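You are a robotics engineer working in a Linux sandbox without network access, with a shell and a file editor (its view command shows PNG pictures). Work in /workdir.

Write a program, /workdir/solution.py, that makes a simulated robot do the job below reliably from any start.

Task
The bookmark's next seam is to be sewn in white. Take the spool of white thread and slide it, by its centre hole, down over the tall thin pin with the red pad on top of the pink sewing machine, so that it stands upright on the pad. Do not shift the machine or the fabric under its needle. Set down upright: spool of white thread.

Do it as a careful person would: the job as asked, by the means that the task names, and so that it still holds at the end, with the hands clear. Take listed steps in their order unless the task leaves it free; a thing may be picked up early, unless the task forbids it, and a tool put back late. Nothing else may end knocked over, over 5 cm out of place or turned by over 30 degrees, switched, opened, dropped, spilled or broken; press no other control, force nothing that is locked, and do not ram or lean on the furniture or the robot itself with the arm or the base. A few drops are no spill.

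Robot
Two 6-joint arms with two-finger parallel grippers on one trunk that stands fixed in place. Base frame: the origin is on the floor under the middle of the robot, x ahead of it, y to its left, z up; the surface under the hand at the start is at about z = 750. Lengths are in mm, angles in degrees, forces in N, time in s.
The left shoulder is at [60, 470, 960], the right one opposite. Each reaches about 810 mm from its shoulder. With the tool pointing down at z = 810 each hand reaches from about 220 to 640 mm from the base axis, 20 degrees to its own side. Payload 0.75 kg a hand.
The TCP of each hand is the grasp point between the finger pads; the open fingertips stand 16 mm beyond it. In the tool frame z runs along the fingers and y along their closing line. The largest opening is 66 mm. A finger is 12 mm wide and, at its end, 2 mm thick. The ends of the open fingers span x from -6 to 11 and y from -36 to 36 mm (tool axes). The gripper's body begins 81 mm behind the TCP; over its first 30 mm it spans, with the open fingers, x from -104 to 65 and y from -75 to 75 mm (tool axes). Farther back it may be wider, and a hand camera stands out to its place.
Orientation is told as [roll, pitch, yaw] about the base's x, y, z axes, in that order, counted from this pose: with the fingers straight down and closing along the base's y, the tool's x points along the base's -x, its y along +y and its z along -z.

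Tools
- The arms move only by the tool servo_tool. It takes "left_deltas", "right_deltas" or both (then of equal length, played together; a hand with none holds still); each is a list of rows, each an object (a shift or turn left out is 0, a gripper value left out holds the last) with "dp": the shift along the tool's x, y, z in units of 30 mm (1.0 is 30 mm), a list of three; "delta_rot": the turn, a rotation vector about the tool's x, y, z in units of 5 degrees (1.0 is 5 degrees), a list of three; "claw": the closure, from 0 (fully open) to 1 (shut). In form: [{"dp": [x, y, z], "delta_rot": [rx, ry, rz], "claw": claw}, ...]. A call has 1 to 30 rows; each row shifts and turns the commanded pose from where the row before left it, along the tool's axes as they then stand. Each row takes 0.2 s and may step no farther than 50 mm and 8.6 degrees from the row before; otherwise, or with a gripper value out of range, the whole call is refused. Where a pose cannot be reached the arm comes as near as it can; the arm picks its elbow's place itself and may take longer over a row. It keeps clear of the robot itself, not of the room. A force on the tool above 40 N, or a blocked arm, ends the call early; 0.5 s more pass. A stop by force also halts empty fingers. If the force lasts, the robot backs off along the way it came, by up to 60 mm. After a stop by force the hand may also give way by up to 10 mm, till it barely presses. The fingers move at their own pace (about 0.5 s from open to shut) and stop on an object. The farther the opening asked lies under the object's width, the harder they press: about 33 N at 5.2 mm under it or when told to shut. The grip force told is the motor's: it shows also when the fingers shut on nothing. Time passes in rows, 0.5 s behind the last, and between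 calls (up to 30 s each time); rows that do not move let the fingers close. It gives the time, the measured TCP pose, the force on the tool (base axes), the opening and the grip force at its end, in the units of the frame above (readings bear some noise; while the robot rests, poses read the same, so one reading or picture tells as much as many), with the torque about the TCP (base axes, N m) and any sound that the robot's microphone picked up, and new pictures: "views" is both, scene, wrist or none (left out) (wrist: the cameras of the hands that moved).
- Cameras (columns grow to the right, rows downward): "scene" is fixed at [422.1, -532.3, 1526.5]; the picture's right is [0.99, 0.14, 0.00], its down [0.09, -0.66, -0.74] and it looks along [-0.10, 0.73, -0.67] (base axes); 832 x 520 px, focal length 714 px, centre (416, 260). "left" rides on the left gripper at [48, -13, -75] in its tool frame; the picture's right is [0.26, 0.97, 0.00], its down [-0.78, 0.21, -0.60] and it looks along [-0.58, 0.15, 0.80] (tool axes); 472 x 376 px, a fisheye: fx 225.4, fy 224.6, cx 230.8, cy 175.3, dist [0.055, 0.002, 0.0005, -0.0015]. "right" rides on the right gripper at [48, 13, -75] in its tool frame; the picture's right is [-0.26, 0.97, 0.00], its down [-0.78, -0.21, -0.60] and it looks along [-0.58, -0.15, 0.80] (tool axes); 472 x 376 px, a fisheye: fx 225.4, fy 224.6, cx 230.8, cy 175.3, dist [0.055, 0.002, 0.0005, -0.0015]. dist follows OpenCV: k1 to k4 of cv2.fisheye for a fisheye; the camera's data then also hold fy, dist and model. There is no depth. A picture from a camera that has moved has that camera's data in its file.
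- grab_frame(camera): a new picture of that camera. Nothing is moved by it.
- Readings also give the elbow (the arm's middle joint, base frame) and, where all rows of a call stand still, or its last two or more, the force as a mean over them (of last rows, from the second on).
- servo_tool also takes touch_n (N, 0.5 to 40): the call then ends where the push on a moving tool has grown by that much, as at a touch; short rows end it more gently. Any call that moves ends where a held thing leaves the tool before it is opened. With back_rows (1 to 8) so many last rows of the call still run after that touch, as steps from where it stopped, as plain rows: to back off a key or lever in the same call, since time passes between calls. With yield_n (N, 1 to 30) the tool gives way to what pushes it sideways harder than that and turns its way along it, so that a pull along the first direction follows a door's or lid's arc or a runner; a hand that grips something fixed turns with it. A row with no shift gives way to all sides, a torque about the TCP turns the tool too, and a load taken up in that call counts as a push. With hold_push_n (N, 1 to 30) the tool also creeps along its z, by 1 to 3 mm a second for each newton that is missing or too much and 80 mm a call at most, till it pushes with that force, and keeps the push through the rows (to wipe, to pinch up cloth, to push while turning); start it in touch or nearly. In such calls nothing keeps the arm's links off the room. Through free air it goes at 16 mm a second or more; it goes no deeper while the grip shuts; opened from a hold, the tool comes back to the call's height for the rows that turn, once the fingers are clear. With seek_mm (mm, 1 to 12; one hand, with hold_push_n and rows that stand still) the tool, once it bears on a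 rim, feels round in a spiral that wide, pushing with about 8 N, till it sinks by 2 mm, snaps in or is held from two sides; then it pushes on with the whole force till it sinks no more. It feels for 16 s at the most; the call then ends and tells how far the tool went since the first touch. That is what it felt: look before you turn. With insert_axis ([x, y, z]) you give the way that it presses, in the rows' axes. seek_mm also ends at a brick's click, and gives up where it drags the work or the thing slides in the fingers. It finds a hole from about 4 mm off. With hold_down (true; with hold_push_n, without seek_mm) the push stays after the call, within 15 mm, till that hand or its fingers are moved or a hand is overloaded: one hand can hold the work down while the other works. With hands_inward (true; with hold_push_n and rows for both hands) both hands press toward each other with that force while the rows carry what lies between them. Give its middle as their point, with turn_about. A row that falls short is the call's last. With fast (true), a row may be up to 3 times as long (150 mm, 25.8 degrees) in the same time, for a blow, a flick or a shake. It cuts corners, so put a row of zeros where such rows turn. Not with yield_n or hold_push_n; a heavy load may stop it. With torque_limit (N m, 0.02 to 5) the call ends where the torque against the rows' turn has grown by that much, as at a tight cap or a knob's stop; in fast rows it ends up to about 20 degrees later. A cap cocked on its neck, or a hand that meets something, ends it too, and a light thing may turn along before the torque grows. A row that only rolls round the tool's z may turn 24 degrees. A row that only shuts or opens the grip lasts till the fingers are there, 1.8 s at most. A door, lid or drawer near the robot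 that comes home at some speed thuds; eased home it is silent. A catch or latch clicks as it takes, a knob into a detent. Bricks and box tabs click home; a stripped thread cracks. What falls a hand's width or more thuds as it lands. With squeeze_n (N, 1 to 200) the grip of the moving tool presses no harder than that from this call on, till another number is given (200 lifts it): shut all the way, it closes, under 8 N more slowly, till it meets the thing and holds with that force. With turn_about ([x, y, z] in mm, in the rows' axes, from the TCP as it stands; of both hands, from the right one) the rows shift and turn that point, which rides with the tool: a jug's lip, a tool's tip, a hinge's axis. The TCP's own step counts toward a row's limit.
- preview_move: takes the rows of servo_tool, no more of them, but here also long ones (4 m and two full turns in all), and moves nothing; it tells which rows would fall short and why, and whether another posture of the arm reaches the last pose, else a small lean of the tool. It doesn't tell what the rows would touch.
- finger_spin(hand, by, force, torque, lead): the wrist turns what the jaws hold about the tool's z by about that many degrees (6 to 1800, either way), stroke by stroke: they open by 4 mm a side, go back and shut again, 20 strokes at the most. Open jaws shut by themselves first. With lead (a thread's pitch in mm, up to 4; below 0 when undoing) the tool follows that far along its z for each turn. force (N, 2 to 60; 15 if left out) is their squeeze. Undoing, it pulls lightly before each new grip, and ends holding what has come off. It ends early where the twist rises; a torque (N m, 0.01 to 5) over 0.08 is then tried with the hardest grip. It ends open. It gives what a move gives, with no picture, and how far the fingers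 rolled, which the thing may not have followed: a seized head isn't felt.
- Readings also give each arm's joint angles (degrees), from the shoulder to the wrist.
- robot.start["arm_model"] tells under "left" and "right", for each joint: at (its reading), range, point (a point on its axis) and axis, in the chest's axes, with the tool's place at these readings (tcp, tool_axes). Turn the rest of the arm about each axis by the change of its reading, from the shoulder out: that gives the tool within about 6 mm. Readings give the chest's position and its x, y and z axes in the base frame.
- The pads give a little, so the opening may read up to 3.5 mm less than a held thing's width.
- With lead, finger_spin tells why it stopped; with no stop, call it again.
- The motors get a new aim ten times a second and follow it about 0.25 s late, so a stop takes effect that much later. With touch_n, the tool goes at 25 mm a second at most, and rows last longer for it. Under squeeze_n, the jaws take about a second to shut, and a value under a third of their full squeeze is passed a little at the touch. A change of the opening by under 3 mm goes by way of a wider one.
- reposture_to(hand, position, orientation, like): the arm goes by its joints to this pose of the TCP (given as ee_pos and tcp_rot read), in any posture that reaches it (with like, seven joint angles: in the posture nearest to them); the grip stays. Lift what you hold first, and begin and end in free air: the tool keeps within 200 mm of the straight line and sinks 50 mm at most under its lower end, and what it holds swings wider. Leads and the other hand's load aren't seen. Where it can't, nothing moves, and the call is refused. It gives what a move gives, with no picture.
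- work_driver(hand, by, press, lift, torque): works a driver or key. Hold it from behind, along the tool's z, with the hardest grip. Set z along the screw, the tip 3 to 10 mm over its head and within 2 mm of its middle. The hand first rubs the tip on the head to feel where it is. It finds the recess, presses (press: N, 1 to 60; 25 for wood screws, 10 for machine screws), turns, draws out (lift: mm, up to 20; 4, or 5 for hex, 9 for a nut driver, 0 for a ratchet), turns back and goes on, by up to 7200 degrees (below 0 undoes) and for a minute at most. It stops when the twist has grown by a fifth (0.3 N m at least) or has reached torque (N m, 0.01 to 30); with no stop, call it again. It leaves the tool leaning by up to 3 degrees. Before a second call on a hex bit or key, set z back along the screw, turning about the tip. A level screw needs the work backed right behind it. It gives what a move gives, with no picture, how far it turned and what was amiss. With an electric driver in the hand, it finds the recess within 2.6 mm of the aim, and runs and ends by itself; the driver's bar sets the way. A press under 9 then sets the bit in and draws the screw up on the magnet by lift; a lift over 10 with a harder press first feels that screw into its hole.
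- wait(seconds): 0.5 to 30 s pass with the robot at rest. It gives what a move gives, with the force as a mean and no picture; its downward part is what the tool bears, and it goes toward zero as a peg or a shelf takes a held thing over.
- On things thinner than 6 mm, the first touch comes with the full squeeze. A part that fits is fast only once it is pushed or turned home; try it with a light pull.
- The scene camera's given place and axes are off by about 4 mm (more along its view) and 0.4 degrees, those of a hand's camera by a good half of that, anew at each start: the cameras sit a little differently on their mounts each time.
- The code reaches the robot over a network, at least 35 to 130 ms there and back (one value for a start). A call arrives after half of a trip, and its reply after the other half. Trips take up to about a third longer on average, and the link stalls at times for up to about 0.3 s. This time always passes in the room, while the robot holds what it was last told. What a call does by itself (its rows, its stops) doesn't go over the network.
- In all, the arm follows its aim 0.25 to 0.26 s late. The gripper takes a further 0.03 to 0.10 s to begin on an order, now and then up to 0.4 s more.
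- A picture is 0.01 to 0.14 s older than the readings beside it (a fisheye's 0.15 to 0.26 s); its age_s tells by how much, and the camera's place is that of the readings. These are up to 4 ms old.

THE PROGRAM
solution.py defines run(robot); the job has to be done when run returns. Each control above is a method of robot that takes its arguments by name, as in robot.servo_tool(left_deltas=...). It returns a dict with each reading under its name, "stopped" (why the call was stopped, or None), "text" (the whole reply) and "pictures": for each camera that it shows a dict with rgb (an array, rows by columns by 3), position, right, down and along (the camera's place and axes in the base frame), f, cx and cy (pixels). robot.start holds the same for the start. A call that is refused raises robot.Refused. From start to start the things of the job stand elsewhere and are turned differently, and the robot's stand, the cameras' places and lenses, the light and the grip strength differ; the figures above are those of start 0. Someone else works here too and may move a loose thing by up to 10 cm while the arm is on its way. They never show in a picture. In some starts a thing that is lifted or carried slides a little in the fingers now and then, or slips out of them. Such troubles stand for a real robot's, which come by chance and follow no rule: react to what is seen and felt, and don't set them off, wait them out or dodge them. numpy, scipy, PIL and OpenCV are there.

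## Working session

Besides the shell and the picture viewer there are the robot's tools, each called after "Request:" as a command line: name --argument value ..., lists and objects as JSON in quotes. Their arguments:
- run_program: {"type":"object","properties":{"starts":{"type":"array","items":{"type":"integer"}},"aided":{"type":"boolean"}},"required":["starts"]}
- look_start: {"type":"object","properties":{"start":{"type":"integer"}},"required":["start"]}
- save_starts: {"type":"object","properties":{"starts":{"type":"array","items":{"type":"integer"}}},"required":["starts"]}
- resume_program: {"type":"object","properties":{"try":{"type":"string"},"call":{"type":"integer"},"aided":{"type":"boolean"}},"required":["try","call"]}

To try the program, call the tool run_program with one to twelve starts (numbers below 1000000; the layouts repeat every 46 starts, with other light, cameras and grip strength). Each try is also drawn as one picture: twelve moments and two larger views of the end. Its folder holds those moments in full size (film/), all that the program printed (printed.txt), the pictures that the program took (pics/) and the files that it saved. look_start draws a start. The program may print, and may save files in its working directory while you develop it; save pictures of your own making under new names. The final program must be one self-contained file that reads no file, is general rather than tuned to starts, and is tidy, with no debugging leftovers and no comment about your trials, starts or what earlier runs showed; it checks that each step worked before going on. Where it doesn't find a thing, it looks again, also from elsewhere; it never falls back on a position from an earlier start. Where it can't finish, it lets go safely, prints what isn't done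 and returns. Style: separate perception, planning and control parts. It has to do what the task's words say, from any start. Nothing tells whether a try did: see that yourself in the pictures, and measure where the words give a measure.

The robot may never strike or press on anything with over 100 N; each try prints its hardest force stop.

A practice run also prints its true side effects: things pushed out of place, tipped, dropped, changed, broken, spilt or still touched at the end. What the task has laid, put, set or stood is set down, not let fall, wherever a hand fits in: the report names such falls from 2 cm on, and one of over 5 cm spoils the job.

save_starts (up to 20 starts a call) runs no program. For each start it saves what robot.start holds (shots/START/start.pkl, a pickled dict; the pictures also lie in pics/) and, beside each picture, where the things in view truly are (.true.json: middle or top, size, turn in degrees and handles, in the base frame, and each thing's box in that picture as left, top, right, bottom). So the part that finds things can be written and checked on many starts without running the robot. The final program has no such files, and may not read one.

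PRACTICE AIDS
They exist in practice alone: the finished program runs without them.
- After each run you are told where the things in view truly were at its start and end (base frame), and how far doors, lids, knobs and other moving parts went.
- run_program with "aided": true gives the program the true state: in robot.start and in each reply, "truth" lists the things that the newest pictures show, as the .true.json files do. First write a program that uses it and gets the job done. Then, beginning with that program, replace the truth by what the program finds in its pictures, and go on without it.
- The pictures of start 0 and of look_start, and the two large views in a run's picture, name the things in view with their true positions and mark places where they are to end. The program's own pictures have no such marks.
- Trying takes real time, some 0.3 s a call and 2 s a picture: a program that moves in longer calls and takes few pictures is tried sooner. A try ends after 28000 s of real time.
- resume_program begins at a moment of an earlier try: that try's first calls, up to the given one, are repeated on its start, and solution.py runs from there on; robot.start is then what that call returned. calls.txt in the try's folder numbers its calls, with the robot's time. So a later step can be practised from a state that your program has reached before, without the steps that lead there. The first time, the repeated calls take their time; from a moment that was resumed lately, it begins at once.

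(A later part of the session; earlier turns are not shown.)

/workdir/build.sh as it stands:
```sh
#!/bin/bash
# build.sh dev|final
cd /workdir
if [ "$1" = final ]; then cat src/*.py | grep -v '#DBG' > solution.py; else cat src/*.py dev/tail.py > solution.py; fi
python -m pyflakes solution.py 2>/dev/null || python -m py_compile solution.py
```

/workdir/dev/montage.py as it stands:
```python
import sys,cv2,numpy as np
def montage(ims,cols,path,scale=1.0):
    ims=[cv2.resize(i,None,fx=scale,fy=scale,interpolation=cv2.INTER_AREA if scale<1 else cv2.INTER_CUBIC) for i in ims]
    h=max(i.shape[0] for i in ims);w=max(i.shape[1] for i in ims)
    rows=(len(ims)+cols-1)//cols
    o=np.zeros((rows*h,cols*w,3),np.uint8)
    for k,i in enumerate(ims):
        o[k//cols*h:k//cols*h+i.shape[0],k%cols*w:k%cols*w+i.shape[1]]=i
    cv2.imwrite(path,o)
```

```bash
cd /workdir && cat src/2b_gauge.py src/3_kin.py src/4_plan.py
```

```text
# ----------------------------------------------------------------------------
# Perception: where the held spool is from the pin's tip, from several cameras
# ----------------------------------------------------------------------------

def behind(spool, eye):
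    """A test for points that the spool hides from the eye."""
    def hidden(points):
        along = points[..., None, :] + np.arange(0, 70, 2.0)[:, None] * unit(eye - points)[..., None, :]
        height = (along - spool.foot) @ spool.axis
        radius = np.linalg.norm(along - spool.foot - height[..., None] * spool.axis, axis=-1)
        return ((height > -1.0) & (height < SPOOL_HEIGHT + 1.0) & (radius < FLANGE_RADIUS + 1.0)).any(-1)
    return hidden


def from_tip(pin, spool):
    """The spool's pose with the pin's tip as origin and the pin as the vertical."""
    level = swing(pin.axis, UP)
    return Rod(level @ (spool.foot - pin.at(PIN_LENGTH)), level @ spool.axis)


def beside_tip(pin, offset):
    """The inverse of from_tip."""
    lean = swing(UP, pin.axis)
    return Rod(pin.at(PIN_LENGTH) + lean @ offset.foot, lean @ offset.axis)


def sight_doubt(view, rod, depth, lean):
    """Covariance for what one camera tells badly: distance, and lean along its line of sight."""
    sight = rod.at(20.0) - view.eye
    cov = spread(0.15 / view.pixels_per_mm(rod.foot), 0.25, sight, depth * np.linalg.norm(sight))
    level = unit(sight[:2])
    about_middle = np.r_[-20.0 * level, 0.0, level]
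    return cov + np.radians(lean) ** 2 * np.outer(about_middle, about_middle)


def offset_seen(view, pin, spool):
    """from_tip, with the covariance that the two fits leave."""
    offset = from_tip(pin, spool)
    offset.cov = sight_doubt(view, spool, 0.025, 2.0)
    for rod, moved in ((pin, lambda r: from_tip(r, spool)), (spool, lambda r: from_tip(pin, r))):
        slope = np.array([offset.change_to(moved(rod.changed(d))) for d in 1e-4 * np.eye(5)]).T / 1e-4
        offset.cov = offset.cov + slope @ rod.cov @ slope.T
    return offset


def merge(a, b):
    gain = a.cov @ np.linalg.inv(a.cov + b.cov)
    merged = a.changed(gain @ a.change_to(b))
    merged.cov = a.cov - gain @ a.cov
    return merged


def mismatch(a, b):
    gap = a.change_to(b)
    return float(gap @ np.linalg.solve(a.cov + b.cov, gap))


def track(view, outline_of, guess, doubts, hidden=None, good=0.45):
    """Fit near the guess, with ever wider doubts until the outline fits well."""
    best = None
    for doubt in doubts:
        rod = fit(view, outline_of, Rod(guess.foot, guess.axis, doubt), hidden)
        if best is None or rod.quality > best.quality + 0.03:
            best = rod
        if best.quality > good:
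            break
    return best


def find_held_spool(view, guess, tcp, closing, usual):
    """The spool between the fingers; it may have slid, or turned about the line between the pads."""
    spool = fit(view, spool_outline, Rod(guess.foot, guess.axis, spread(1.2, 2.0)))
    if spool.quality > 0.88 * usual:
        return spool
    turns = [Rotation.from_rotvec(angle * closing, degrees=True).as_matrix()
             for angle in (0, 8, -8, 16, -16, 24, -24, 34, -34, 46, -46)]
    poses = [Rod(tcp + r @ (guess.foot - tcp), r @ guess.axis, spread([3.0, 3.0, 5.0], 4.0)) for r in turns]
    slid = max((fit(view, spool_outline, pose, samples=700) for pose in poses), key=lambda rod: rod.quality)
    if slid.quality < spool.quality + 0.03:
        return spool
    return fit(view, spool_outline, Rod(slid.foot, slid.axis, spread(1.5, 3.0)))


class PinGauge:
    """Measures the spool against the pin in each camera and merges the results."""

    def __init__(self, expected, scene_pin):
        self.expected = expected
        self.first_pins = {} if scene_pin is None else {"scene": scene_pin}

    def _pin(self, name, view, spool, doubt):
        """The pin in this camera, sought afresh around where the camera first saw it."""
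        hidden = behind(spool, view.eye) if spool is not None else None
        if name in self.first_pins:
            first = self.first_pins[name]
            pin = fit(view, pin_outline, Rod(first.foot, first.axis, doubt), hidden)
            if pin.quality > 0.28:
                return pin
        pin = find_pin(view, self.expected, hidden)
        if pin is not None:
            self.first_pins.setdefault(name, pin)
        return pin

    def measure(self, hand_view, spool, other_views):
        """The pose from the pin's tip of the spool that the hand's camera shows, or None."""
        pin = self._pin("hand", hand_view, spool, spread(2.5, 1.2))
        if pin is None:
            return None
        offset = offset_seen(hand_view, pin, spool)
        note("  hand", offset, pin=pin, spool=spool, view=hand_view)  #DBG
        for name, view in other_views.items():
            first = self.first_pins.get(name)
            pin = self._pin(name, view, first and beside_tip(first, offset), spread(0.6, 0.25))
            if pin is None:
                note("  " + name, None, view=view)  #DBG
                continue
            guess = beside_tip(pin, offset)
            guess.cov = 2.0 * offset.cov + sight_doubt(view, guess, 0.015, 1.5) + spread(0.5, 0.5)
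            spool = fit(view, spool_outline, guess)
            seen = offset_seen(view, pin, spool)
            note("  " + name, seen, pin=pin, spool=spool, view=view, chi=mismatch(offset, seen))  #DBG
            if spool.quality > 0.25 and mismatch(offset, seen) < 30.0:
                offset = merge(offset, seen)
        note("fused", offset)  #DBG
        return offset


# ----------------------------------------------------------------------------
# Planning: kinematics and clearances
# ----------------------------------------------------------------------------

TOOL_DOWN = np.diag([-1.0, 1.0, -1.0])
WRIST_TO_TOOL = np.array([[0.0, 0.0, 1.0], [0.0, 1.0, 0.0], [-1.0, 0.0, 0.0]])
FULL_OPENING = 66.0
WAIST, SHOULDER, ELBOW, FOREARM_ROLL, WRIST_PITCH, WRIST_ROLL = range(6)


def tool_rotation(roll_pitch_yaw):
    return Rotation.from_euler("xyz", roll_pitch_yaw, degrees=True).as_matrix() @ TOOL_DOWN


def leaning_tool(lean, azimuth):
    """Fingers closing level, raised by `lean` from straight down, pointing to `azimuth`."""
    return tool_rotation([0.0, -lean, azimuth])


class Kinematics:
    """One arm of six joints."""
    READ = [0, 1, 3, 4, 5, 6]

    def __init__(self, name, start):
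        model = start["arm_model"][name]
        point = np.array(model["point"], float) + start["chest position"]
        self.shoulder = point[1]
        upper = point[3] - point[1]
        self.upper = np.linalg.norm(upper)
        self.fore = np.linalg.norm(point[5] - point[3])
        self.hand = np.linalg.norm(np.add(model["tcp"], start["chest position"]) - point[5])
        self.bend = np.degrees(np.arccos(upper[2] / self.upper))
        self.bend = self.bend * np.sign(upper @ heading(model["at"][0] * model["axis"][0][2])) - model["at"][1]
        mirror = model["axis"][0][2]
        self.sign = np.array([mirror, 1, 1, mirror, 1, mirror], float)
        self.limits = np.array(model["range"], float)[self.READ]
        self.camera_side = 13.0 * mirror

    def from_readings(self, angles):
        return np.array(angles, float)[self.READ] * self.sign

    def to_readings(self, q):
        angles = np.zeros(7)
        angles[self.READ] = q * self.sign
        return angles.tolist()

    def _chain(self, q):
        waist = turn("z", q[0])
        elbow = self.shoulder + waist @ turn("y", q[1] + self.bend)[:, 2] * self.upper
        forearm = waist @ turn("y", q[1] + q[2] - 90.0)
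        wrist = elbow + forearm[:, 0] * self.fore
        rotation = forearm @ turn("x", q[3]) @ turn("y", q[4]) @ turn("x", q[5]) @ WRIST_TO_TOOL
        return elbow, wrist, rotation

    def pose(self, q):
        _, wrist, rotation = self._chain(q)
        return wrist + self.hand * rotation[:, 2], rotation

    def solve(self, position, rotation, slack=8.0):
        """Joints for a pose (elbow up, forearm not flipped), or None if out of reach."""
        wrist = position - self.hand * rotation[:, 2] - self.shoulder
        reach = np.linalg.norm(wrist)
        if not 150.0 < reach < self.upper + self.fore - slack:
            return None
        rise = np.degrees(np.arcsin(wrist[2] / reach))
        at_shoulder, at_wrist = (np.degrees(np.arccos((a * a + reach ** 2 - b * b) / (2 * a * reach)))
                                 for a, b in ((self.upper, self.fore), (self.fore, self.upper)))
        shoulder = 90.0 - rise - at_shoulder - self.bend
        elbow = 90.0 - rise + at_wrist - shoulder
        forearm = turn("z", bearing(wrist)) @ turn("y", shoulder + elbow - 90.0)
        rest = forearm.T @ rotation @ WRIST_TO_TOOL.T
        pitch = np.degrees(np.arccos(np.clip(rest[0, 0], -1, 1)))
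        roll = np.degrees(np.arctan2(rest[1, 0], -rest[2, 0]))
        if abs(roll) > 90.0:
            roll, pitch = wrap(roll + 180.0), -pitch
        last = (turn("x", roll) @ turn("y", pitch)).T @ rest
        q = np.array([bearing(wrist), shoulder, elbow, roll, pitch,
                      np.degrees(np.arctan2(last[2, 1], last[1, 1]))])
        return q if np.all((q > self.limits[:, 0] + 5) & (q < self.limits[:, 1] - 5)) else None

    def jacobian(self, q, point):
        """Shift of a point that rides on the tool (mm) and turn of the tool, per degree of each joint."""
        position, rotation = self.pose(q)
        local = rotation.T @ (point - position)
        columns = []
        for step in 0.01 * np.eye(6):
            p, r = self.pose(q + step)
            spin = Rotation.from_matrix(r @ rotation.T).as_rotvec(degrees=True)
            columns.append(np.r_[p + r @ local - point, spin] / 0.01)
        return np.array(columns).T

    def solve_near(self, q, position, rotation):
        """Joints near q for a pose; gives up some yaw rather than whirl the wrist."""
        weights = np.diag([1.0, 1.0, 1.0, 3.0, 3.0, 0.5])
        stay = np.diag([0.01, 0.01, 0.01, 0.15, 0.01, 0.05])
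        first = q = np.array(q, float)
        for _ in range(12):
            p, r = self.pose(q)
            error = np.r_[position - p, Rotation.from_matrix(rotation @ r.T).as_rotvec(degrees=True)]
            step = np.linalg.lstsq(np.r_[weights @ self.jacobian(q, p), stay],
                                   np.r_[weights @ error, stay @ (first - q)], rcond=None)[0]
            q = np.clip(q + step * min(1.0, 12.0 / max(np.abs(step).max(), 1e-9)),
                        self.limits[:, 0] + 3, self.limits[:, 1] - 3)
            q[ELBOW] = max(q[ELBOW], self.bend + 8.0)
            if np.abs(step).max() < 0.005:
                break
        return q

    def balls(self, q, opening=FULL_OPENING):
        """Centres and radii of balls that cover the hand and the arm."""
        elbow, wrist, rotation = self._chain(q)
        half = opening / 2
        hand = [(52, self.camera_side, -82, 17), (-82, 0, -103, 34), (-45, 0, -130, 24),
                (0, 0, -130, 38), (0, 0, -165, 34)]
        for s in (-1, 1):
            hand += [(2, s * (half + 1), 9, 9), (2, s * (half + 3), -8, 13), (2, s * (half + 7), -28, 20),
                     (0, s * (half + 8), -55, 28), (0, s * 55, -94, 27), (0, s * 22, -94, 29)]
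        if opening < 35.0:
            hand.append((8, 0, 7, 22))      # the spool
        hand = np.array(hand, float)
        steps = np.linspace(0, 1, 8)[:, None]
        links = np.r_[wrist + steps * (elbow - wrist), elbow + steps[1:6] * (self.shoulder - elbow)]
        centres = wrist + self.hand * rotation[:, 2] + hand[:, :3] @ rotation.T
        return np.r_[centres, links], np.r_[hand[:, 3], np.full(len(links), 38.0)]


# ----------------------------------------------------------------------------
# Planning: grasps, the watching hand's place and routes
# ----------------------------------------------------------------------------

GRIP_HEIGHT = 26.0          # of the TCP above a standing spool's foot
CARRY_Z = TABLE_Z + PAD_ABOVE_TABLE + PIN_LENGTH + GRIP_HEIGHT + 45.0
LOOK_BACK = 115.0           # from where the hand first looks at the spool, along the fingers
PLATFORM = (np.array([-260.0, -615.0, 765.0]), np.array([176.0, 615.0, 836.0]))
MACHINE = (np.array([-105.0, -52.0, -219.0]), np.array([135.0, 68.0, 0.0]))
MACHINE_POSTS = (np.array([-48.0, -6.0, 0.0]), np.array([6.0, 6.0, PIN_LENGTH]))


def box_distance(points, box):
    return np.linalg.norm(np.maximum(np.maximum(box[0] - points, points - box[1]), 0.0), axis=-1)


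def ball_gap(a, b):
    return float((np.linalg.norm(a[0][:, None] - b[0], axis=-1) - a[1][:, None] - b[1]).min())


@dataclass
class Room:
    """What the arms must keep clear of."""
    pad: np.ndarray
    heading: float

    def clearance(self, balls):
        centres, radii = balls
        local = (centres - self.pad) @ turn("z", self.heading)
        distance = np.min([box_distance(centres, PLATFORM), box_distance(local, MACHINE),
                           box_distance(local, MACHINE_POSTS), centres[:, 2] - TABLE_Z + 15.0], axis=0)
        return float((distance - radii).min())


def facing(kin, point):
    return bearing(point - kin.shoulder)


def around_shoulder(kin, inward, radius, z, lean):
    """Joints for a hand that is swung by `inward` degrees toward the robot's middle."""
    azimuth = -inward * np.sign(kin.shoulder[1])
    place = np.r_[kin.shoulder[:2], z] + radius * heading(azimuth)
    return kin.solve(place, leaning_tool(lean, azimuth))


def parked(kin):
    """Drawn back on its own side, well above the table."""
    return around_shoulder(kin, 20.0, 290.0, kin.shoulder[2] + 160.0, 20.0)


def plan_parking(kin, room, eye):
    """Like parked, but where the arm hides least of the pin and of the table before the machine from the eye."""
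    table = np.array(list(product((-210.0, -140.0, -70.0, 0.0, 70.0), (130.0, 190.0, 250.0, 310.0), [-200.0])))
    rays = unit(room.pad + np.r_[np.zeros((10, 3)), table] @ turn("z", room.heading).T - eye)
    options = []
    for inward, radius in product(np.arange(0.0, 56.0, 5.0), (290.0, 230.0)):
        q = around_shoulder(kin, inward, radius, kin.shoulder[2] + 160.0, 20.0)
        if q is not None:
            centres, radii = kin.balls(q)
            gap = np.linalg.norm(np.cross(rays[:, None], centres - eye), axis=-1) - radii
            hidden = np.clip(1.0 - gap.min(1) / 40.0, 0.0, 1.0).mean()
            options.append((hidden + 0.0005 * abs(inward - 20.0) - 0.0001 * radius, q))
    return cheapest(options)[1]


def lookouts(kin, room):
    """Joints from which the hand's camera overlooks the table, each as low as is safe."""
    for inward, radius in ((55.0, 430.0), (30.0, 380.0), (70.0, 520.0), (5.0, 340.0)):
        for z in (940.0, 1000.0, 1090.0) if room is not None else (1110.0,):
            q = around_shoulder(kin, inward, radius, z, 5.0 + max(z - 940.0, 0.0) / 5.0)
            if q is not None and (room is None or room.clearance(kin.balls(q)) > 50.0):
                yield q
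                break


def over_pin(kin, room, lean, height, back=0.0):
    azimuth = facing(kin, room.pad)
    return kin.solve(room.pad + height * UP - back * heading(azimuth), leaning_tool(lean, azimuth))


def upright_pose(grip, foot, azimuth):
    """The tool's pose that stands the spool, held as `grip` in the tool's frame, upright at `foot`."""
    rotation = leaning_tool(grip_lean(grip), azimuth)
    rotation = swing(rotation @ grip.axis, UP) @ rotation
    return foot - rotation @ grip.foot, rotation


def grip_lean(grip):
    """The lean of the hand at which the held spool is upright."""
    return float(np.degrees(np.arctan2(-grip.axis[0], -grip.axis[2])))


def fingertip_height(grip):
    """How high the fingers end above the held spool's foot."""
    return float(min((np.array([x, 0.0, 16.0]) - grip.foot) @ grip.axis for x in (-6.0, 11.0)))


def fits_on_pin(grip):
    """Whether the spool is held so that the hand stays clear of the pin and the machine."""
    return 36.0 < grip_lean(grip) < 66.0 and 0.0 < fingertip_height(grip) < 26.0


def plan_staging(kin, room, grip):
    """Joints that hold the spool just short of the pin, or None if it can't be put on as it is held."""
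    if not fits_on_pin(grip):
        return None
    azimuth = facing(kin, room.pad)
    above = room.pad + (PIN_LENGTH + 22.0) * UP
    if kin.solve(*upright_pose(grip, above, azimuth), slack=3.0) is None:
        return None
    return kin.solve(*upright_pose(grip, above - 45.0 * heading(azimuth), azimuth))


def creeping_step(kin, q, point, sideways, drop):
    """The change of joints that lowers a point by the shoulder and steers it by the waist and the wrist."""
    jacobian = kin.jacobian(q, point)
    change = np.zeros(6)
    change[SHOULDER] = drop / -jacobian[2, SHOULDER]
    steering = [WAIST, WRIST_PITCH]
    change[steering] = np.linalg.solve(jacobian[:2, steering], sideways - jacobian[:2] @ change)
    return change


def axis_for_descent(kin, q, foot, height):
    """The spool's axis at that height over the pin's tip from which creeping down brings it upright."""
    jacobian = kin.jacobian(q, foot)
    motion = jacobian @ creeping_step(kin, q, foot, np.zeros(2), 1.0)
    return Rotation.from_rotvec(motion[3:] / motion[2] * (height + PIN_LENGTH - 8.0), degrees=True).apply(UP)


def shifted_joints(kin, q, foot, offset, wanted):
    """Joints near q that take the held spool from one pose by the pin's tip to another."""
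    jacobian = kin.jacobian(q, foot)
    change = np.r_[wanted.foot - offset.foot, np.degrees(np.cross(offset.axis, wanted.axis))[:2], 0.0]
    weighted = jacobian.T * np.array([1.0, 1.0, 1.0, 1.0, 1.0, 0.01])
    return q + np.linalg.solve(weighted @ jacobian + 1e-3 * np.eye(6), weighted @ change)


@dataclass
class Grasp:
    hand: str
    lean: float
    azimuth: float
    opening: float

    def rotation(self):
        return leaning_tool(self.lean, self.azimuth)

    def position(self, spool, back=0.0):
        """Where the TCP grips the spool, or stands `back` short of that."""
        point = spool.at(SPOOL_HEIGHT / 2) + 8.0 * UP if spool.lies() else spool.at(GRIP_HEIGHT)
        return point - back * self.rotation()[:, 2] + 0.15 * back * UP


def grasp_cost(kin, room, grasp, spool, least_gap=10.0):
    """How awkward a grasp is; infinite where it is out of reach or too near to something."""
    places = [grasp.position(spool, back) for back in (0.0, 60.0, LOOK_BACK)] + [grasp.position(spool) + 60 * UP]
    gaps = []
    for place in places:
        q = kin.solve(place, grasp.rotation(), slack=14.0)
        if q is None:
            return np.inf
        gaps.append(room.clearance(kin.balls(q, grasp.opening)))
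        if gaps[-1] < least_gap:
            return np.inf
    wrist = places[0] - kin.hand * grasp.rotation()[:, 2]
    swerve = abs(wrap(grasp.azimuth - facing(kin, wrist)))
    return (swerve / (25.0 if grasp.lean > 40.0 else 100.0) + max(24.0 - min(gaps), 0.0) / 4.0
            + max(np.linalg.norm(wrist - kin.shoulder) - 560.0, 0.0) / 30.0 + (FULL_OPENING - grasp.opening) / 20.0)


def cheapest(options):
    """Of (cost, choice) pairs the best that is possible, else (inf, None)."""
    return min((o for o in options if np.isfinite(o[0])), key=lambda o: o[0], default=(np.inf, None))


def side_grasps(kins, room, spool):
    """(cost, grasp) for the grasps of a standing spool with which the same hand reaches over the pin."""
    for hand, kin in kins.items():
        for lean in (45.0, 50.0, 55.0):
            q = over_pin(kin, room, lean, PIN_LENGTH + GRIP_HEIGHT + 25.0)
            if q is None:
                continue
            stretch = max(65.0 - q[ELBOW], 0.0) / 10.0 + abs(lean - 50.0) / 8.0
            for swerve in np.arange(-90.0, 91.0, 10.0):
                for opening in (FULL_OPENING, 48.0):
                    grasp = Grasp(hand, lean, facing(kin, spool.foot) + swerve, opening)
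                    yield stretch + grasp_cost(kin, room, grasp, spool), grasp


def relay_grasps(kins, room, spool):
    """(cost, grasp) for grasps that serve to stand the spool up at a better spot."""
    if spool.lies():
        leans, azimuths = (-32.0, -40.0, -48.0), bearing(spool.axis) + np.array([0.0, 180.0])
    else:
        leans, azimuths = (-15.0, 0.0, 15.0, 30.0, 45.0), np.arange(-180.0, 180.0, 15.0)
    for hand, lean, azimuth, opening in product(kins, leans, azimuths, (FULL_OPENING, 48.0)):
        grasp = Grasp(hand, lean, azimuth, opening)
        yield grasp_cost(kins[hand], room, grasp, spool, least_gap=0.0), grasp


def plan_grasp(kins, room, spool):
    """A grasp from the side that does for the whole job if there is one, else any grasp, else None."""
    cost, grasp = (np.inf, None) if spool.lies() else cheapest(side_grasps(kins, room, spool))
    return grasp if cost < 5.0 else cheapest(relay_grasps(kins, room, spool))[1] or grasp


def spots_for_relay(kins, room):
    """(cost, spot) for places on the table before the machine from which a side grasp is easy."""
    for along, front in product((-60.0, -15.0, 30.0, 75.0), (135.0, 165.0, 195.0)):
        spot = room.pad + turn("z", room.heading) @ [along, front, 0.0]
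        spot[2] = TABLE_Z
        yield cheapest(side_grasps(kins, room, Rod(spot)))[0], spot


def plan_setting_down(kin, room, grip, spots):
    """(joints, spot): above the best of the (cost, spot) at which this hand can stand the spool; or None."""
    options = []
    for (cost, spot), azimuth in product(spots, np.arange(-180.0, 180.0, 15.0)):
        grasp = Grasp("", grip_lean(grip), azimuth, 48.0)
        q = kin.solve(*upright_pose(grip, spot + 35.0 * UP, azimuth))
        if q is not None:
            options.append((cost + grasp_cost(kin, room, grasp, Rod(spot), least_gap=5.0), (q, spot)))
    return cheapest(options)[1]


def plan_watch(kin, room, holder, lean):
    """Joints at which the free hand's camera sees the pin from near, clear of the holding arm."""
    heights = (GRIP_HEIGHT, GRIP_HEIGHT + PIN_LENGTH + 25.0)
    busy = [holder.balls(q, 40.0) for h in heights for back in (0.0, 50.0)
            if (q := over_pin(holder, room, lean, h, back)) is not None]
    for back in np.arange(55.0, 260.0, 8.0):
        for watch_lean in (52.0, 58.0, 64.0):
            rise = 0.17 * back + 0.9 * (watch_lean - 52.0) + 50.0
            q = over_pin(kin, room, watch_lean, rise, back)
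            if q is None:
                continue
            balls = kin.balls(q)
            if room.clearance(balls) > 22.0 and all(ball_gap(balls, b) > 22.0 for b in busy):
                return q
    return None


def raised(kin, q):
    """The same hand at carrying height, drawn in as far as that needs."""
    position, rotation = kin.pose(q)
    inward = -heading(q[WAIST])
    for draw in (0.0, 40.0, 80.0, 120.0, 180.0):
        place = np.r_[position[:2], max(position[2], CARRY_Z)] + draw * inward
        if kin.solve(place, rotation) is not None:
            for part in (0.25, 0.5, 0.75, 1.0):
                q = kin.solve_near(q, position + part * (place - position), rotation)
            return q
    return parked(kin)


def plan_route(kin, room, start, goal, other, opening):
    """Joint waypoints from start to goal that keep best clear of the room and the other arm."""
    def clearance(q):
        balls = kin.balls(q, opening)
        return min(room.clearance(balls), ball_gap(balls, other))

    def worst(route):
        return min(clearance(a + t * (b - a)) for a, b in zip([start] + route, route)
                   for t in np.linspace(0, 1, 3 + int(np.abs(b - a).max() / 3)))

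    enough = min(30.0, clearance(start) - 3.0, clearance(goal) - 3.0)
    if worst([goal]) >= enough:
        return [goal]
    up, down = raised(kin, start), raised(kin, goal)
    routes = [[up, goal], [down, goal], [up, down, goal], [up, parked(kin), goal], [up, parked(kin), down, goal]]
    return max(routes, key=lambda route: min(worst(route), enough))
```

```bash
cd /workdir && cat src/5_arm.py src/6_hold.py
```

```text
# ----------------------------------------------------------------------------
# Control: one arm
# ----------------------------------------------------------------------------

class Stopped(Exception):
    """A move ended early."""


class Arm:
    """Moves an arm joint by joint, allowing for each joint's friction."""

    def __init__(self, robot, name):
        self.robot, self.name = robot, name
        self.kin = Kinematics(name, robot.start)
        # A joint's reading less its aim, after it has turned forward (row 0) and back (row 1).
        self.lag = np.array([[-0.15, 0.3, -0.3, -0.4, -0.2, -0.3], [0.15, 2.5, 0.9, 0.4, 0.6, 0.3]])
        self._read(robot.start)
        self.aim = self.joints.copy()

    def _read(self, reply):
        self.joints = self.kin.from_readings(reply[self.name + "_joint angles"])
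        self.position = np.array(reply[self.name + "_ee_pos"], float)
        self.rotation = tool_rotation(reply[self.name + "_tcp_rot"])
        self.opening = reply[self.name + "_gripper_width"]

    def _finish(self, reply):
        self._read(reply)
        note("arm", None, arm=self, reply=reply)  #DBG
        if reply["stopped"]:
            self.aim = self.joints.copy()
            raise Stopped(reply["stopped"])

    def _servo(self, rows, **options):
        for first in range(0, len(rows), 30):
            self._finish(self.robot.servo_tool(**{self.name + "_deltas": rows[first:first + 30]}, **options))

    def balls(self):
        return self.kin.balls(self.joints, self.opening)

    def view(self):
        return View(self.robot.grab_frame(camera=self.name)["pictures"][self.name])

    def reposture(self, q):
        """Go to these joints by an absolute order, after which the aim is known exactly."""
        position, rotation = self.kin.pose(q)
        angles = Rotation.from_matrix(rotation @ TOOL_DOWN).as_euler("xyz", degrees=True)
        try:
            reply = self.robot.reposture_to(hand=self.name, position=position.tolist(),
                                            orientation=angles.tolist(), like=self.kin.to_readings(q))
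        except self.robot.Refused:
            return self.follow([q])
        self.aim = q.copy()
        self._finish(reply)

    def follow(self, aims, step=22.0):
        """Lead the aim through joint waypoints, about `step` mm a row."""
        rows = []
        position, rotation = self.kin.pose(self.aim)
        for a, b in zip([self.aim] + aims, aims):
            way = [self.kin.pose(a + t * (b - a)) for t in np.linspace(0, 1, 9)]
            length = max(np.linalg.norm(p1 - p0) for (p0, _), (p1, _) in zip(way, way[1:])) * 8
            spin = max(Rotation.from_matrix(r0.T @ r1).magnitude() for (_, r0), (_, r1) in zip(way, way[1:])) * 8
            count = int(max(length / step, np.degrees(spin) / 7.0, np.abs(b - a).max() / 9.0)) + 1
            for t in np.arange(1, count + 1) / count:
                p, r = self.kin.pose(a + t * (b - a))
                rows.append({"dp": (rotation.T @ (p - position) / 30.0).tolist(),
                             "delta_rot": (Rotation.from_matrix(rotation.T @ r).as_rotvec(degrees=True) / 5.0).tolist()})
                position, rotation = p, r
        self.aim = aims[-1].copy()
        self._servo(rows + [{}])

    def _lag_toward(self, change, otherwise):
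        return np.where(np.abs(change) < 0.06, otherwise, np.where(change > 0, self.lag[0], self.lag[1]))

    def go(self, route, step=22.0):
        """Bring the joints' readings through the waypoints, and learn the friction's lag from it."""
        aims, lag = [], self.joints - self.aim
        for before, q in zip([self.joints] + route, route):
            old, lag = lag, self._lag_toward(q - before, lag)
            if np.abs(lag - old).max() > 0.5:
                aims.append(before - lag + 0.15 * (lag - old))      # takes up the slack first
            aims.append(q - lag)
        self.follow(aims, step)
        moved = self.joints - before
        for j in np.nonzero(np.abs(moved) > 0.35)[0]:
            row = int(moved[j] < 0)
            self.lag[row, j] += 0.6 * np.clip(self.joints[j] - self.aim[j] - self.lag[row, j], -0.6, 0.6)

    def reach(self, position, rotation, step=12.0):
        """A short, nearly straight move of the TCP."""
        start = self.kin.pose(self.joints)[0]
        count = int(np.linalg.norm(position - start) / 30.0) + 1
        route, q = [], self.joints
        for part in np.arange(1, count + 1) / count:
            q = self.kin.solve_near(q, start + part * (position - start), rotation)
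            route.append(q)
        self.go(route, step)

    def creep(self, point, sideways, drop):
        """A fine step of a point on the tool: down by the shoulder, sideways by the waist and the wrist."""
        aim = self.aim + creeping_step(self.kin, self.joints, point, sideways, drop)
        if drop > 0.0:
            aim[SHOULDER] = max(aim[SHOULDER], self.joints[SHOULDER] - 0.45)
        self.follow([aim])

    def push(self):
        """About how hard (N) the shoulder presses the hand down, its own friction included."""
        return 10.0 * (self.aim[SHOULDER] - self.joints[SHOULDER] + 0.3)

    def relax(self):
        """Leave every joint where it is, held by its friction alone."""
        self.follow([self.joints - self.lag.mean(0)])

    def open(self, width=FULL_OPENING):
        self._servo([{"claw": 1.0 - width / FULL_OPENING}, {}])

    def shut(self, force):
        self._servo([{"claw": 1.0}, {}, {}], squeeze_n=force)


# ----------------------------------------------------------------------------
# Control: the spool in the hand, and threading it onto the pin
# ----------------------------------------------------------------------------

FIRM_GRIP, LIGHT_GRIP = 30.0, 5.0       # N


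class Setback(Exception):
    """A step did not work out."""


class Hold:
    """The spool in a hand: its pose in the tool's frame, kept up to date by that hand's camera."""

    def __init__(self, arm, spool):
        self.arm = arm
        self.grip = spool.within(arm.position, arm.rotation)
        self.usual_quality = spool.quality
        self.friction = 0.0     # the most that the arm has pushed while creeping down through free air

    def spool(self):
        return self.grip.placed(self.arm.position, self.arm.rotation)

    def felt(self):
        return 17.0 < self.arm.opening < 31.0

    def look(self):
        """Check the grip; gives the picture and the spool in it."""
        if not self.felt():
            raise Setback("the spool is not in the hand")
        arm, view = self.arm, self.arm.view()
        spool = find_held_spool(view, self.spool(), arm.position, arm.rotation[:, 1], self.usual_quality)
        self.grip = spool.within(arm.position, arm.rotation)
        note("held", spool, spool=spool, view=view, grip=self.grip.foot, lean=grip_lean(self.grip))  #DBG
        return view, spool

    def creep(self, error, drop, free=False):
        """A fine step down that also works off a sideways error; `free` where nothing can be touched yet."""
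        self.arm.creep(self.spool().foot, 0.6 * np.clip(error, -3.0, 3.0), drop)
        if free:
            self.friction = max(self.friction, min(self.arm.push(), 5.0))

    def load(self):
        """About how hard (N) the spool bears on something while it creeps down."""
        return self.arm.push() - self.friction

    def lower_to_table(self):
        start = self.spool().foot
        for _ in range(45):
            foot = self.spool().foot
            self.creep((start - foot)[:2], 2.5 if self.load() < 0.5 else 1.3, free=start[2] - foot[2] < 12.0)
            note("    lower", None, way=start - self.spool().foot, load=float(self.load()))  #DBG
            if self.load() > 4.5:
                return
            if foot[2] < TABLE_Z - 25.0:
                break
        raise Setback("the spool did not meet the table")

    def release(self):
        """Let go where the spool stands and draw the fingers out."""
        arm = self.arm
        arm.relax()
        arm.open(46.0)
        arm.reach(arm.position - 45.0 * arm.rotation[:, 2] + 8.0 * UP, arm.rotation, step=8.0)


class Threading:
    """Brings the held spool's hole over the pin and slides it down to the pad."""
    HOVER = 20.0        # over the pin's tip, where the spool's lean is set
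    TARGETS = [(0.0, 0.0)] * 2 + [radius * heading(angle)[:2] for radius, angle in (
        (2.0, 0), (2.0, 180), (2.0, 90), (2.0, 270), (3.5, 45), (3.5, 225), (3.5, 135), (3.5, 315))]

    def __init__(self, hold, gauge, other_views):
        self.hold, self.arm, self.gauge, self.other_views = hold, hold.arm, gauge, other_views
        self.tip = None             # where the arm's readings have the pin's tip
        self.levelling = None       # the turn from the spool's read axis to its seen one

    def measure(self):
        """The spool's pose from the pin's tip, as the cameras see it."""
        offset = self.gauge.measure(*self.hold.look(), self.other_views())
        if offset is None:
            raise Setback("the pin is not in sight")
        spool = self.hold.spool()
        self.tip, self.levelling = spool.foot - offset.foot, swing(spool.axis, offset.axis)
        return offset

    def offset(self):
        """The same pose, by the arm's readings since the last look."""
        spool = self.hold.spool()
        return Rod(spool.foot - self.tip, self.levelling @ spool.axis)

    def height(self):
        return self.offset().foot[2]

    def lean_error(self, offset):
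        wanted = axis_for_descent(self.arm.kin, self.arm.joints, self.hold.spool().foot, offset.foot[2])
        note("lean error", None, e=np.degrees(offset.axis - wanted)[:2], wanted=np.degrees(wanted[:2]))  #DBG
        return np.degrees(np.linalg.norm(offset.axis - wanted))

    def approach(self):
        """Bring the spool roughly over the pin, at the right lean."""
        kin = self.arm.kin
        for attempt in range(6):
            offset = self.measure()
            if not fits_on_pin(self.hold.grip):
                raise Setback("the spool has slid in the fingers")
            if (np.linalg.norm(offset.foot[:2]) < 6.0 and 10.0 < offset.foot[2] < 28.0
                    and self.lean_error(offset) < 1.5 + 0.3 * attempt):
                return
            foot = self.hold.spool().foot
            wanted = Rod(self.HOVER * UP, axis_for_descent(kin, self.arm.joints, foot, self.HOVER))
            self.arm.go([shifted_joints(kin, self.arm.joints, foot, offset, wanted)], step=8.0)
        raise Setback("the spool did not come to rest over the pin")

    def error(self, target):
        """The sideways way to the target, of the middle of as much of the hole as the pin fills."""
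        return target - self.offset().at(max(-self.height(), 0.0) / 2)[:2]

    def steer(self, target, drop):
        self.hold.creep(self.error(target), drop, free=self.height() > 8.0)
        note("    steer", None, off=self.offset().foot, load=float(self.hold.load()))  #DBG

    def close_in(self, target):
        """Come down to just above the tip."""
        for _ in range(25):
            height = self.height()
            if (height < 7.5 and np.linalg.norm(self.error(target)) < 1.0) or self.hold.load() > 4.5:
                break
            self.steer(target, min(2.5, height - 5.0) if height > 6.0 else 0.0)

    def enter(self, target):
        """Feel for the hole; whether the pin is in it."""
        for _ in range(30):
            if self.height() < -6.0 or self.hold.load() > 4.5:
                break
            lined_up = np.linalg.norm(self.error(target)) < 0.9
            self.steer(target, 1.3 if lined_up or not -2.0 < self.height() < 4.0 else 0.0)
        offset = self.measure()
        return offset.foot[2] < -4.0 and np.linalg.norm(offset.foot[:2]) < 5.0

    def sink(self, goal):
        """Slide down the pin to that height, or until the spool bears on something."""
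        for _ in range(30):
            near_pad = self.height() < 3.5 - PIN_LENGTH
            if self.height() < goal or self.hold.load() > (2.5 if near_pad else 5.0):
                break
            self.steer(np.zeros(2), 2.5 if self.hold.load() < 0.0 and not near_pad else 1.3)

    def slide_down(self):
        """Lower the spool to the pad in a light grip, in which the pin can right it; whether it got there."""
        self.arm.shut(LIGHT_GRIP)
        self.sink(-18.0)
        self.measure()
        self.sink(-PIN_LENGTH - 4.0)
        self.hold.look()
        note("down", self.offset(), load=float(self.hold.load()))  #DBG
        return self.height() < 16.0 - PIN_LENGTH

    def lift_off(self):
        self.arm.relax()
        self.arm.shut(FIRM_GRIP)
        self.arm.reach(self.arm.position + max(self.HOVER - self.height(), 0.0) * UP, self.arm.rotation, step=5.0)

    def run(self):
        for target in np.array(self.TARGETS):
            self.approach()
            self.close_in(target)
            if self.lean_error(self.measure()) < 3.5 and self.enter(target) and self.slide_down():
                return
            self.lift_off()
        raise Setback("the pin did not go into the hole")
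```

```bash
cd /workdir && cat src/7_job.py dev/tail.py dev/show.sh dev/dbg.py
```

```text
# ----------------------------------------------------------------------------
# Control: the job
# ----------------------------------------------------------------------------

ROUNDS = 12


class GiveUp(Exception):
    """The job can't be finished."""


class Job:
    def __init__(self, robot):
        self.robot = robot
        self.arms = {name: Arm(robot, name) for name in ("left", "right")}
        self.kins = {name: arm.kin for name, arm in self.arms.items()}
        self.parking = {name: parked(kin) for name, kin in self.kins.items()}
        self.room = None
        self.scene_pin = None       # the pin as the fixed camera has it
        self.hold = None
        self.seated = False

    def scene(self):
        return View(self.robot.grab_frame(camera="scene")["pictures"]["scene"])

    def other(self, arm):
        return next(a for a in self.arms.values() if a is not arm)

    def travel(self, arm, goal):
        if self.room is None:
            arm.go([goal])
        else:
            arm.go(plan_route(arm.kin, self.room, arm.joints, goal, self.other(arm).balls(), arm.opening))

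    def park(self, arm):
        if np.abs(arm.joints - self.parking[arm.name]).max() > 4.0:
            self.travel(arm, self.parking[arm.name])

    def overviews(self):
        """Pictures of the table, from ever more places."""
        yield self.scene()
        for arm in self.arms.values():
            if self.hold is None or self.hold.arm is not arm:
                yield arm.view()
                for q in lookouts(arm.kin, self.room):
                    self.travel(arm, q)
                    yield arm.view()
                    yield self.scene()
                self.park(arm)

    def spot_machine(self, view):
        """Take the machine's place from this picture, if it shows the pin beyond doubt."""
        pin = find_pin(view)
        if pin is None or pin.quality < 0.47:
            return False
        self.room = Room(pin.foot, machine_heading(view, pin))
        self.scene_pin = pin if view.dist is None else None
        note("room", pin, pin=pin, view=view, heading=self.room.heading)  #DBG
        return True

    def survey(self):
        """Find the machine, and park the arms so that they leave it and the table in view."""
        first = View(self.robot.start["pictures"]["scene"])
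        if self.spot_machine(first):
            self.parking = {name: plan_parking(kin, self.room, first.eye) for name, kin in self.kins.items()}
        for name, arm in self.arms.items():
            arm.reposture(self.parking[name])
        if not any(self.spot_machine(view) or self.room is not None for view in self.overviews()):
            raise GiveUp("the spool pin was not found")

    def follow_machine(self):
        """Notice if the machine has been moved."""
        view = self.scene()
        pin = find_pin(view)
        if pin is not None and np.linalg.norm(pin.foot - self.room.pad) > 8.0:
            self.spot_machine(view)

    def find_spool(self):
        for view in self.overviews():
            spool = find_standing_spool(view)
            note("search", spool, spool=spool, view=view)  #DBG
            if spool is not None:
                return spool
        raise GiveUp("the spool of white thread was not found")

    def pick(self, spool):
        """Close in on the spool by sight, grip it and lift it."""
        grasp = plan_grasp(self.kins, self.room, spool)
        note("grasp", spool, grasp=grasp)  #DBG
        if grasp is None:
            raise GiveUp("the spool is out of reach")
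        arm = self.arms[grasp.hand]
        self.park(self.other(arm))
        arm.open(grasp.opening)
        self.travel(arm, arm.kin.solve(grasp.position(spool, LOOK_BACK), grasp.rotation()))
        view = arm.view()
        spool = find_standing_spool(view, spool.foot)
        note("look", spool, spool=spool, view=view)  #DBG
        if spool is None:
            raise Setback("the spool is no longer where it was")
        for back in (70.0, 35.0, 0.0, 0.0, 0.0):
            if np.linalg.norm(grasp.position(spool) - arm.position) < 2.5:
                break
            arm.reach(grasp.position(spool, back), grasp.rotation())
            view = arm.view()
            sight = spool.foot - view.eye
            spool = track(view, spool_outline, spool, [spread(2.0, 2.0, sight, 3.0), spread(5.0, 3.0, sight, 6.0)])
            note("near", spool, spool=spool, view=view, miss=grasp.position(spool) - arm.position)  #DBG
            if spool.quality < 0.35:
                raise Setback("the spool is no longer where it was")
        self.hold = Hold(arm, spool)
        arm.shut(FIRM_GRIP)
        if not self.hold.felt():
            raise Setback("the grip missed the spool")
        arm.reach(arm.position + 40.0 * UP, arm.rotation)
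        self.hold.look()

    def stand_on_table(self):
        """Set the spool down upright on a free spot from which it can be gripped well."""
        hold, arm = self.hold, self.hold.arm
        self.park(arm)
        hold.look()
        view = self.scene()
        spots = [(cost + 20.0 * clutter(view, spot), spot) for cost, spot in spots_for_relay(self.kins, self.room)]
        above = plan_setting_down(arm.kin, self.room, hold.grip, spots)
        note("relay", None, above=above, spots=[(round(c, 1), s[:2].round()) for c, s in spots])  #DBG
        if above is None:
            raise GiveUp("there is no spot on which to set the spool down")
        self.travel(arm, above[0])
        hold.look()
        hold.lower_to_table()
        self.hold = None
        hold.release()
        self.park(arm)

    def put_on_pin(self, staging):
        hold, arm, watcher = self.hold, self.hold.arm, self.other(self.hold.arm)
        self.travel(arm, staging)
        if find_pin(hold.look()[0], self.room.pad) is None:
            raise Setback("the pin is not where it was")
        post = plan_watch(watcher.kin, self.room, arm.kin, grip_lean(hold.grip))
        if post is not None:
            self.travel(watcher, post)
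        threading = Threading(hold, PinGauge(self.room.pad, self.scene_pin),
                              lambda: {"watch": watcher.view(), "scene": self.scene()})
        threading.run()
        self.hold = None
        hold.release()
        self.seated = spool_on_pad(arm.view(), threading.tip - PIN_LENGTH * UP)
        self.park(watcher)
        self.park(arm)

    def regroup(self):
        """Draw both arms up and back, with the spool if it is still held."""
        if self.hold is not None and not self.hold.felt():
            self.hold = None
        for arm in sorted(self.arms.values(), key=lambda a: self.hold is not None and a is self.hold.arm):
            if arm.position[2] < CARRY_Z:
                arm.reach(arm.position + 55.0 * UP, arm.rotation, step=8.0)
            self.park(arm)
        if self.hold is not None:
            self.hold.look()

    def advance(self):
        """Do the next step, as things stand."""
        if self.hold is None:
            if self.scene_pin is not None and spool_on_pad(self.scene(), self.scene_pin.foot):
                self.seated = True
                return
            self.pick(self.find_spool())
        self.follow_machine()
        staging = plan_staging(self.hold.arm.kin, self.room, self.hold.grip)
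        if staging is None:
            self.stand_on_table()
        else:
            self.put_on_pin(staging)

    def do(self):
        troubled = surveyed = False
        for _ in range(ROUNDS):
            try:
                if troubled:
                    self.regroup()
                    troubled = False
                if not surveyed:
                    self.survey()
                    surveyed = True
                if not self.seated:
                    self.advance()
                if self.seated:
                    return
            except (Setback, Stopped) as trouble:
                print("Trying again:", trouble)
                note("SETBACK " + str(trouble), None)  #DBG
                troubled = True
        raise GiveUp("too many attempts failed")

    def let_go(self):
        """After giving up: stand the spool on the table if it is held, and draw the arms back."""
        for _ in range(3):
            try:
                self.regroup()
                if self.hold is not None:
                    self.stand_on_table()
                return
            except (Setback, Stopped, GiveUp) as trouble:
                print("While letting go:", trouble)


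def run(robot):
    job = Job(robot)
    try:
        job.do()
        print("Done: the spool of white thread stands on the pad, over the pin.")
    except GiveUp as reason:
        job.let_go()
        print("Not done: the spool of white thread is not on the pin, as", reason)
import pickle as _pk, sys as _sys, time as _time
np.set_printoptions(suppress=True,precision=2,linewidth=220)
_LOG=[];_OUT=open('out.txt','w',buffering=1);_T=[0,0];_TRUTH=[None,None]
def note(tag,rod,**k):
    s=f'[{_T[1]}|{_T[0]:.0f}] {tag}'
    if tag=='arm':
        a=k['arm'];r=k['reply']
        s+=f" {a.name} p{a.position} q{a.joints} err{a.joints-a.aim} F{r[a.name+'_wrist_force']} w{a.opening} {r['stopped'] or ''}"
        k={}
    if rod is not None:
        s+=f' {rod.foot} lean{np.degrees(rod.axis[:2])}'
        if rod.cov is not None: s+=f' sd{np.sqrt(np.diag(rod.cov))*[1,1,1,57,57]}'
    for n,v in k.items():
        if isinstance(v,Rod): s+=f' {n}.q={v.quality:.2f}'
        elif isinstance(v,float): s+=f' {n}={v:.2f}'
        elif n!='view': s+=f' {n}={v}'
    if tag in('fused','held','near','look') and _TRUTH[0]: s+=f' TRUE {_TRUTH[0]}'
    _OUT.write(s+'\n')
    d=lambda r:None if r is None else (r.foot,r.axis,r.cov,r.quality)
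    _LOG.append({'tag':tag,'call':_T[1],'rod':d(rod),'truth':_TRUTH[0],'pic':getattr(k.get('view'),'_pic',None),**{n:d(k[n]) for n in('pin','spool') if n in k}})
_vi=View.__init__
def _vinit(self,p): _vi(self,p);self._pic=p
View.__init__=_vinit
class _Proxy:
    def __init__(s,r):
        s._r=r;s.start=r.start;s.Refused=r.Refused;s.old=[]
        if globals().get('REPLAY'):
            s.old=_pk.load(open(f'/workdir/runs/{REPLAY[0]}/log.pkl','rb'))['rec'][:REPLAY[1]+1];s.start=s.old[0][2]
        s.rec=[('start',{},s.start)]
    def __getattr__(s,n):
        def f(**k):
            try:
                if _T[1]+1<len(s.old):
                    o=s.old[_T[1]+1];assert o[0]==n,(o[0],n,_T[1]);r=o[2]
                    if isinstance(r,str): raise s.Refused(r)
                else: r=getattr(s._r,n)(**k)
            except s.Refused as e: _OUT.write(f'REFUSED {n} {e}\n');s.rec.append((n,k,str(e)));_T[1]+=1;raise
            _T[0]=r.get('t',_T[0]);_T[1]+=1;s.rec.append((n,k,r))
            for t in r.get('truth') or []:
                if t['name']=='spool of white thread': _TRUTH[0]=(t['centre'],t['tilt'])
                if t['name']=='sewing machine' and _TRUTH[1]!=(t['centre'],t['yaw'],t['tilt']): _TRUTH[1]=(t['centre'],t['yaw'],t['tilt']);_OUT.write(f'MACHINE {_TRUTH[1]}\n')
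            return r
        return f
_run=run
def run(robot):
    p=_Proxy(robot);t0=_time.time()
    try: _run(p)
    finally:
        _pk.dump({'log':_LOG,'rec':p.rec},open('log.pkl','wb'));_OUT.write(f'real {_time.time()-t0:.0f}s cpu {_time.process_time():.0f}s\n')
#!/bin/bash
# compact log view
grep -v -e ' arm ' -e ' near ' -e ' search ' -e ' look ' -e ' grasp ' /workdir/runs/$1/out.txt | sed -e 's/ sd\[[^]]*\]//' -e 's/  */ /g' -e 's/\[ /[/g' -e 's/|[0-9]*\]/]/' | cut -c1-${2:-130}
import sys,glob,pickle,time,json
sys.path.insert(0,'/workdir/dev')
from montage import montage
import numpy as np,cv2
np.set_printoptions(suppress=True,precision=2,linewidth=200)
def load(upto='9'):
    src=''.join(open(f).read() for f in sorted(glob.glob('/workdir/src/*.py')) if f.split('/')[-1][0]<=upto)
    open('/workdir/dev/sol.py','w').write(src)
    import importlib,sol;importlib.reload(sol);return sol
def overlay(S,view,items,size=520,half=None,label=''):
    cs=[S.Contours(view,o(r,view)) for o,r in items]
    P=np.concatenate([c.pixels.reshape(-1,2) for c in cs])
    if len(P)==0: return np.zeros((size,size,3),np.uint8)
    mid=(P.min(0)+P.max(0))/2;half=half or max((P.max(0)-P.min(0)).max()/2+8,20)
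    k=size/(2*half);sg=-1 if view.dist is not None else 1
    M=np.array([[sg*k,0,size/2-sg*k*mid[0]],[0,sg*k,size/2-sg*k*mid[1]]])
    im=cv2.warpAffine(view.rgb[:,:,::-1].astype(np.uint8),M,(size,size),flags=cv2.INTER_CUBIC)
    for c in cs:
        for seg,kind in zip(c.pixels,c.kind):
            for p in seg[::2]@M[:,:2].T+M[:,2]:
                cv2.circle(im,(int(p[0]*16),int(p[1]*16)),18,[(0,200,0),(0,200,255),(255,255,0),(255,0,255)][kind],-1,cv2.LINE_AA,4)
    cv2.putText(im,label,(4,16),0,0.5,(0,0,255),1,cv2.LINE_AA)
    return im
def crop(S,v,mid,half,items,size=400,label='',wide=1.0,dot=20):
    k=size/(2*half);sg=-1 if v.dist is not None else 1;W=int(size*wide)
    M=np.array([[sg*k,0,W/2-sg*k*mid[0]],[0,sg*k,size/2-sg*k*mid[1]]])
    im=cv2.warpAffine(v.rgb[:,:,::-1].astype(np.uint8),M,(W,size),flags=cv2.INTER_CUBIC)
    for o,r in items:
        c=S.Contours(v,o(r,v))
        for seg,kind in zip(c.pixels,c.kind):
            for p in seg[::2]@M[:,:2].T+M[:,2]:
                cv2.circle(im,(int(p[0]*16),int(p[1]*16)),dot,[(0,200,0),(0,200,255),(255,255,0),(255,0,255),(255,0,0)][kind],-1,cv2.LINE_AA,4)
    for i,l in enumerate(label.split('\n')): cv2.putText(im,l,(4,16+16*i),0,0.45,(0,0,255),1,cv2.LINE_AA)
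    return im
```

```bash
cd /workdir && ./build.sh dev && wc -l solution.py
```

```text
1584 solution.py
```

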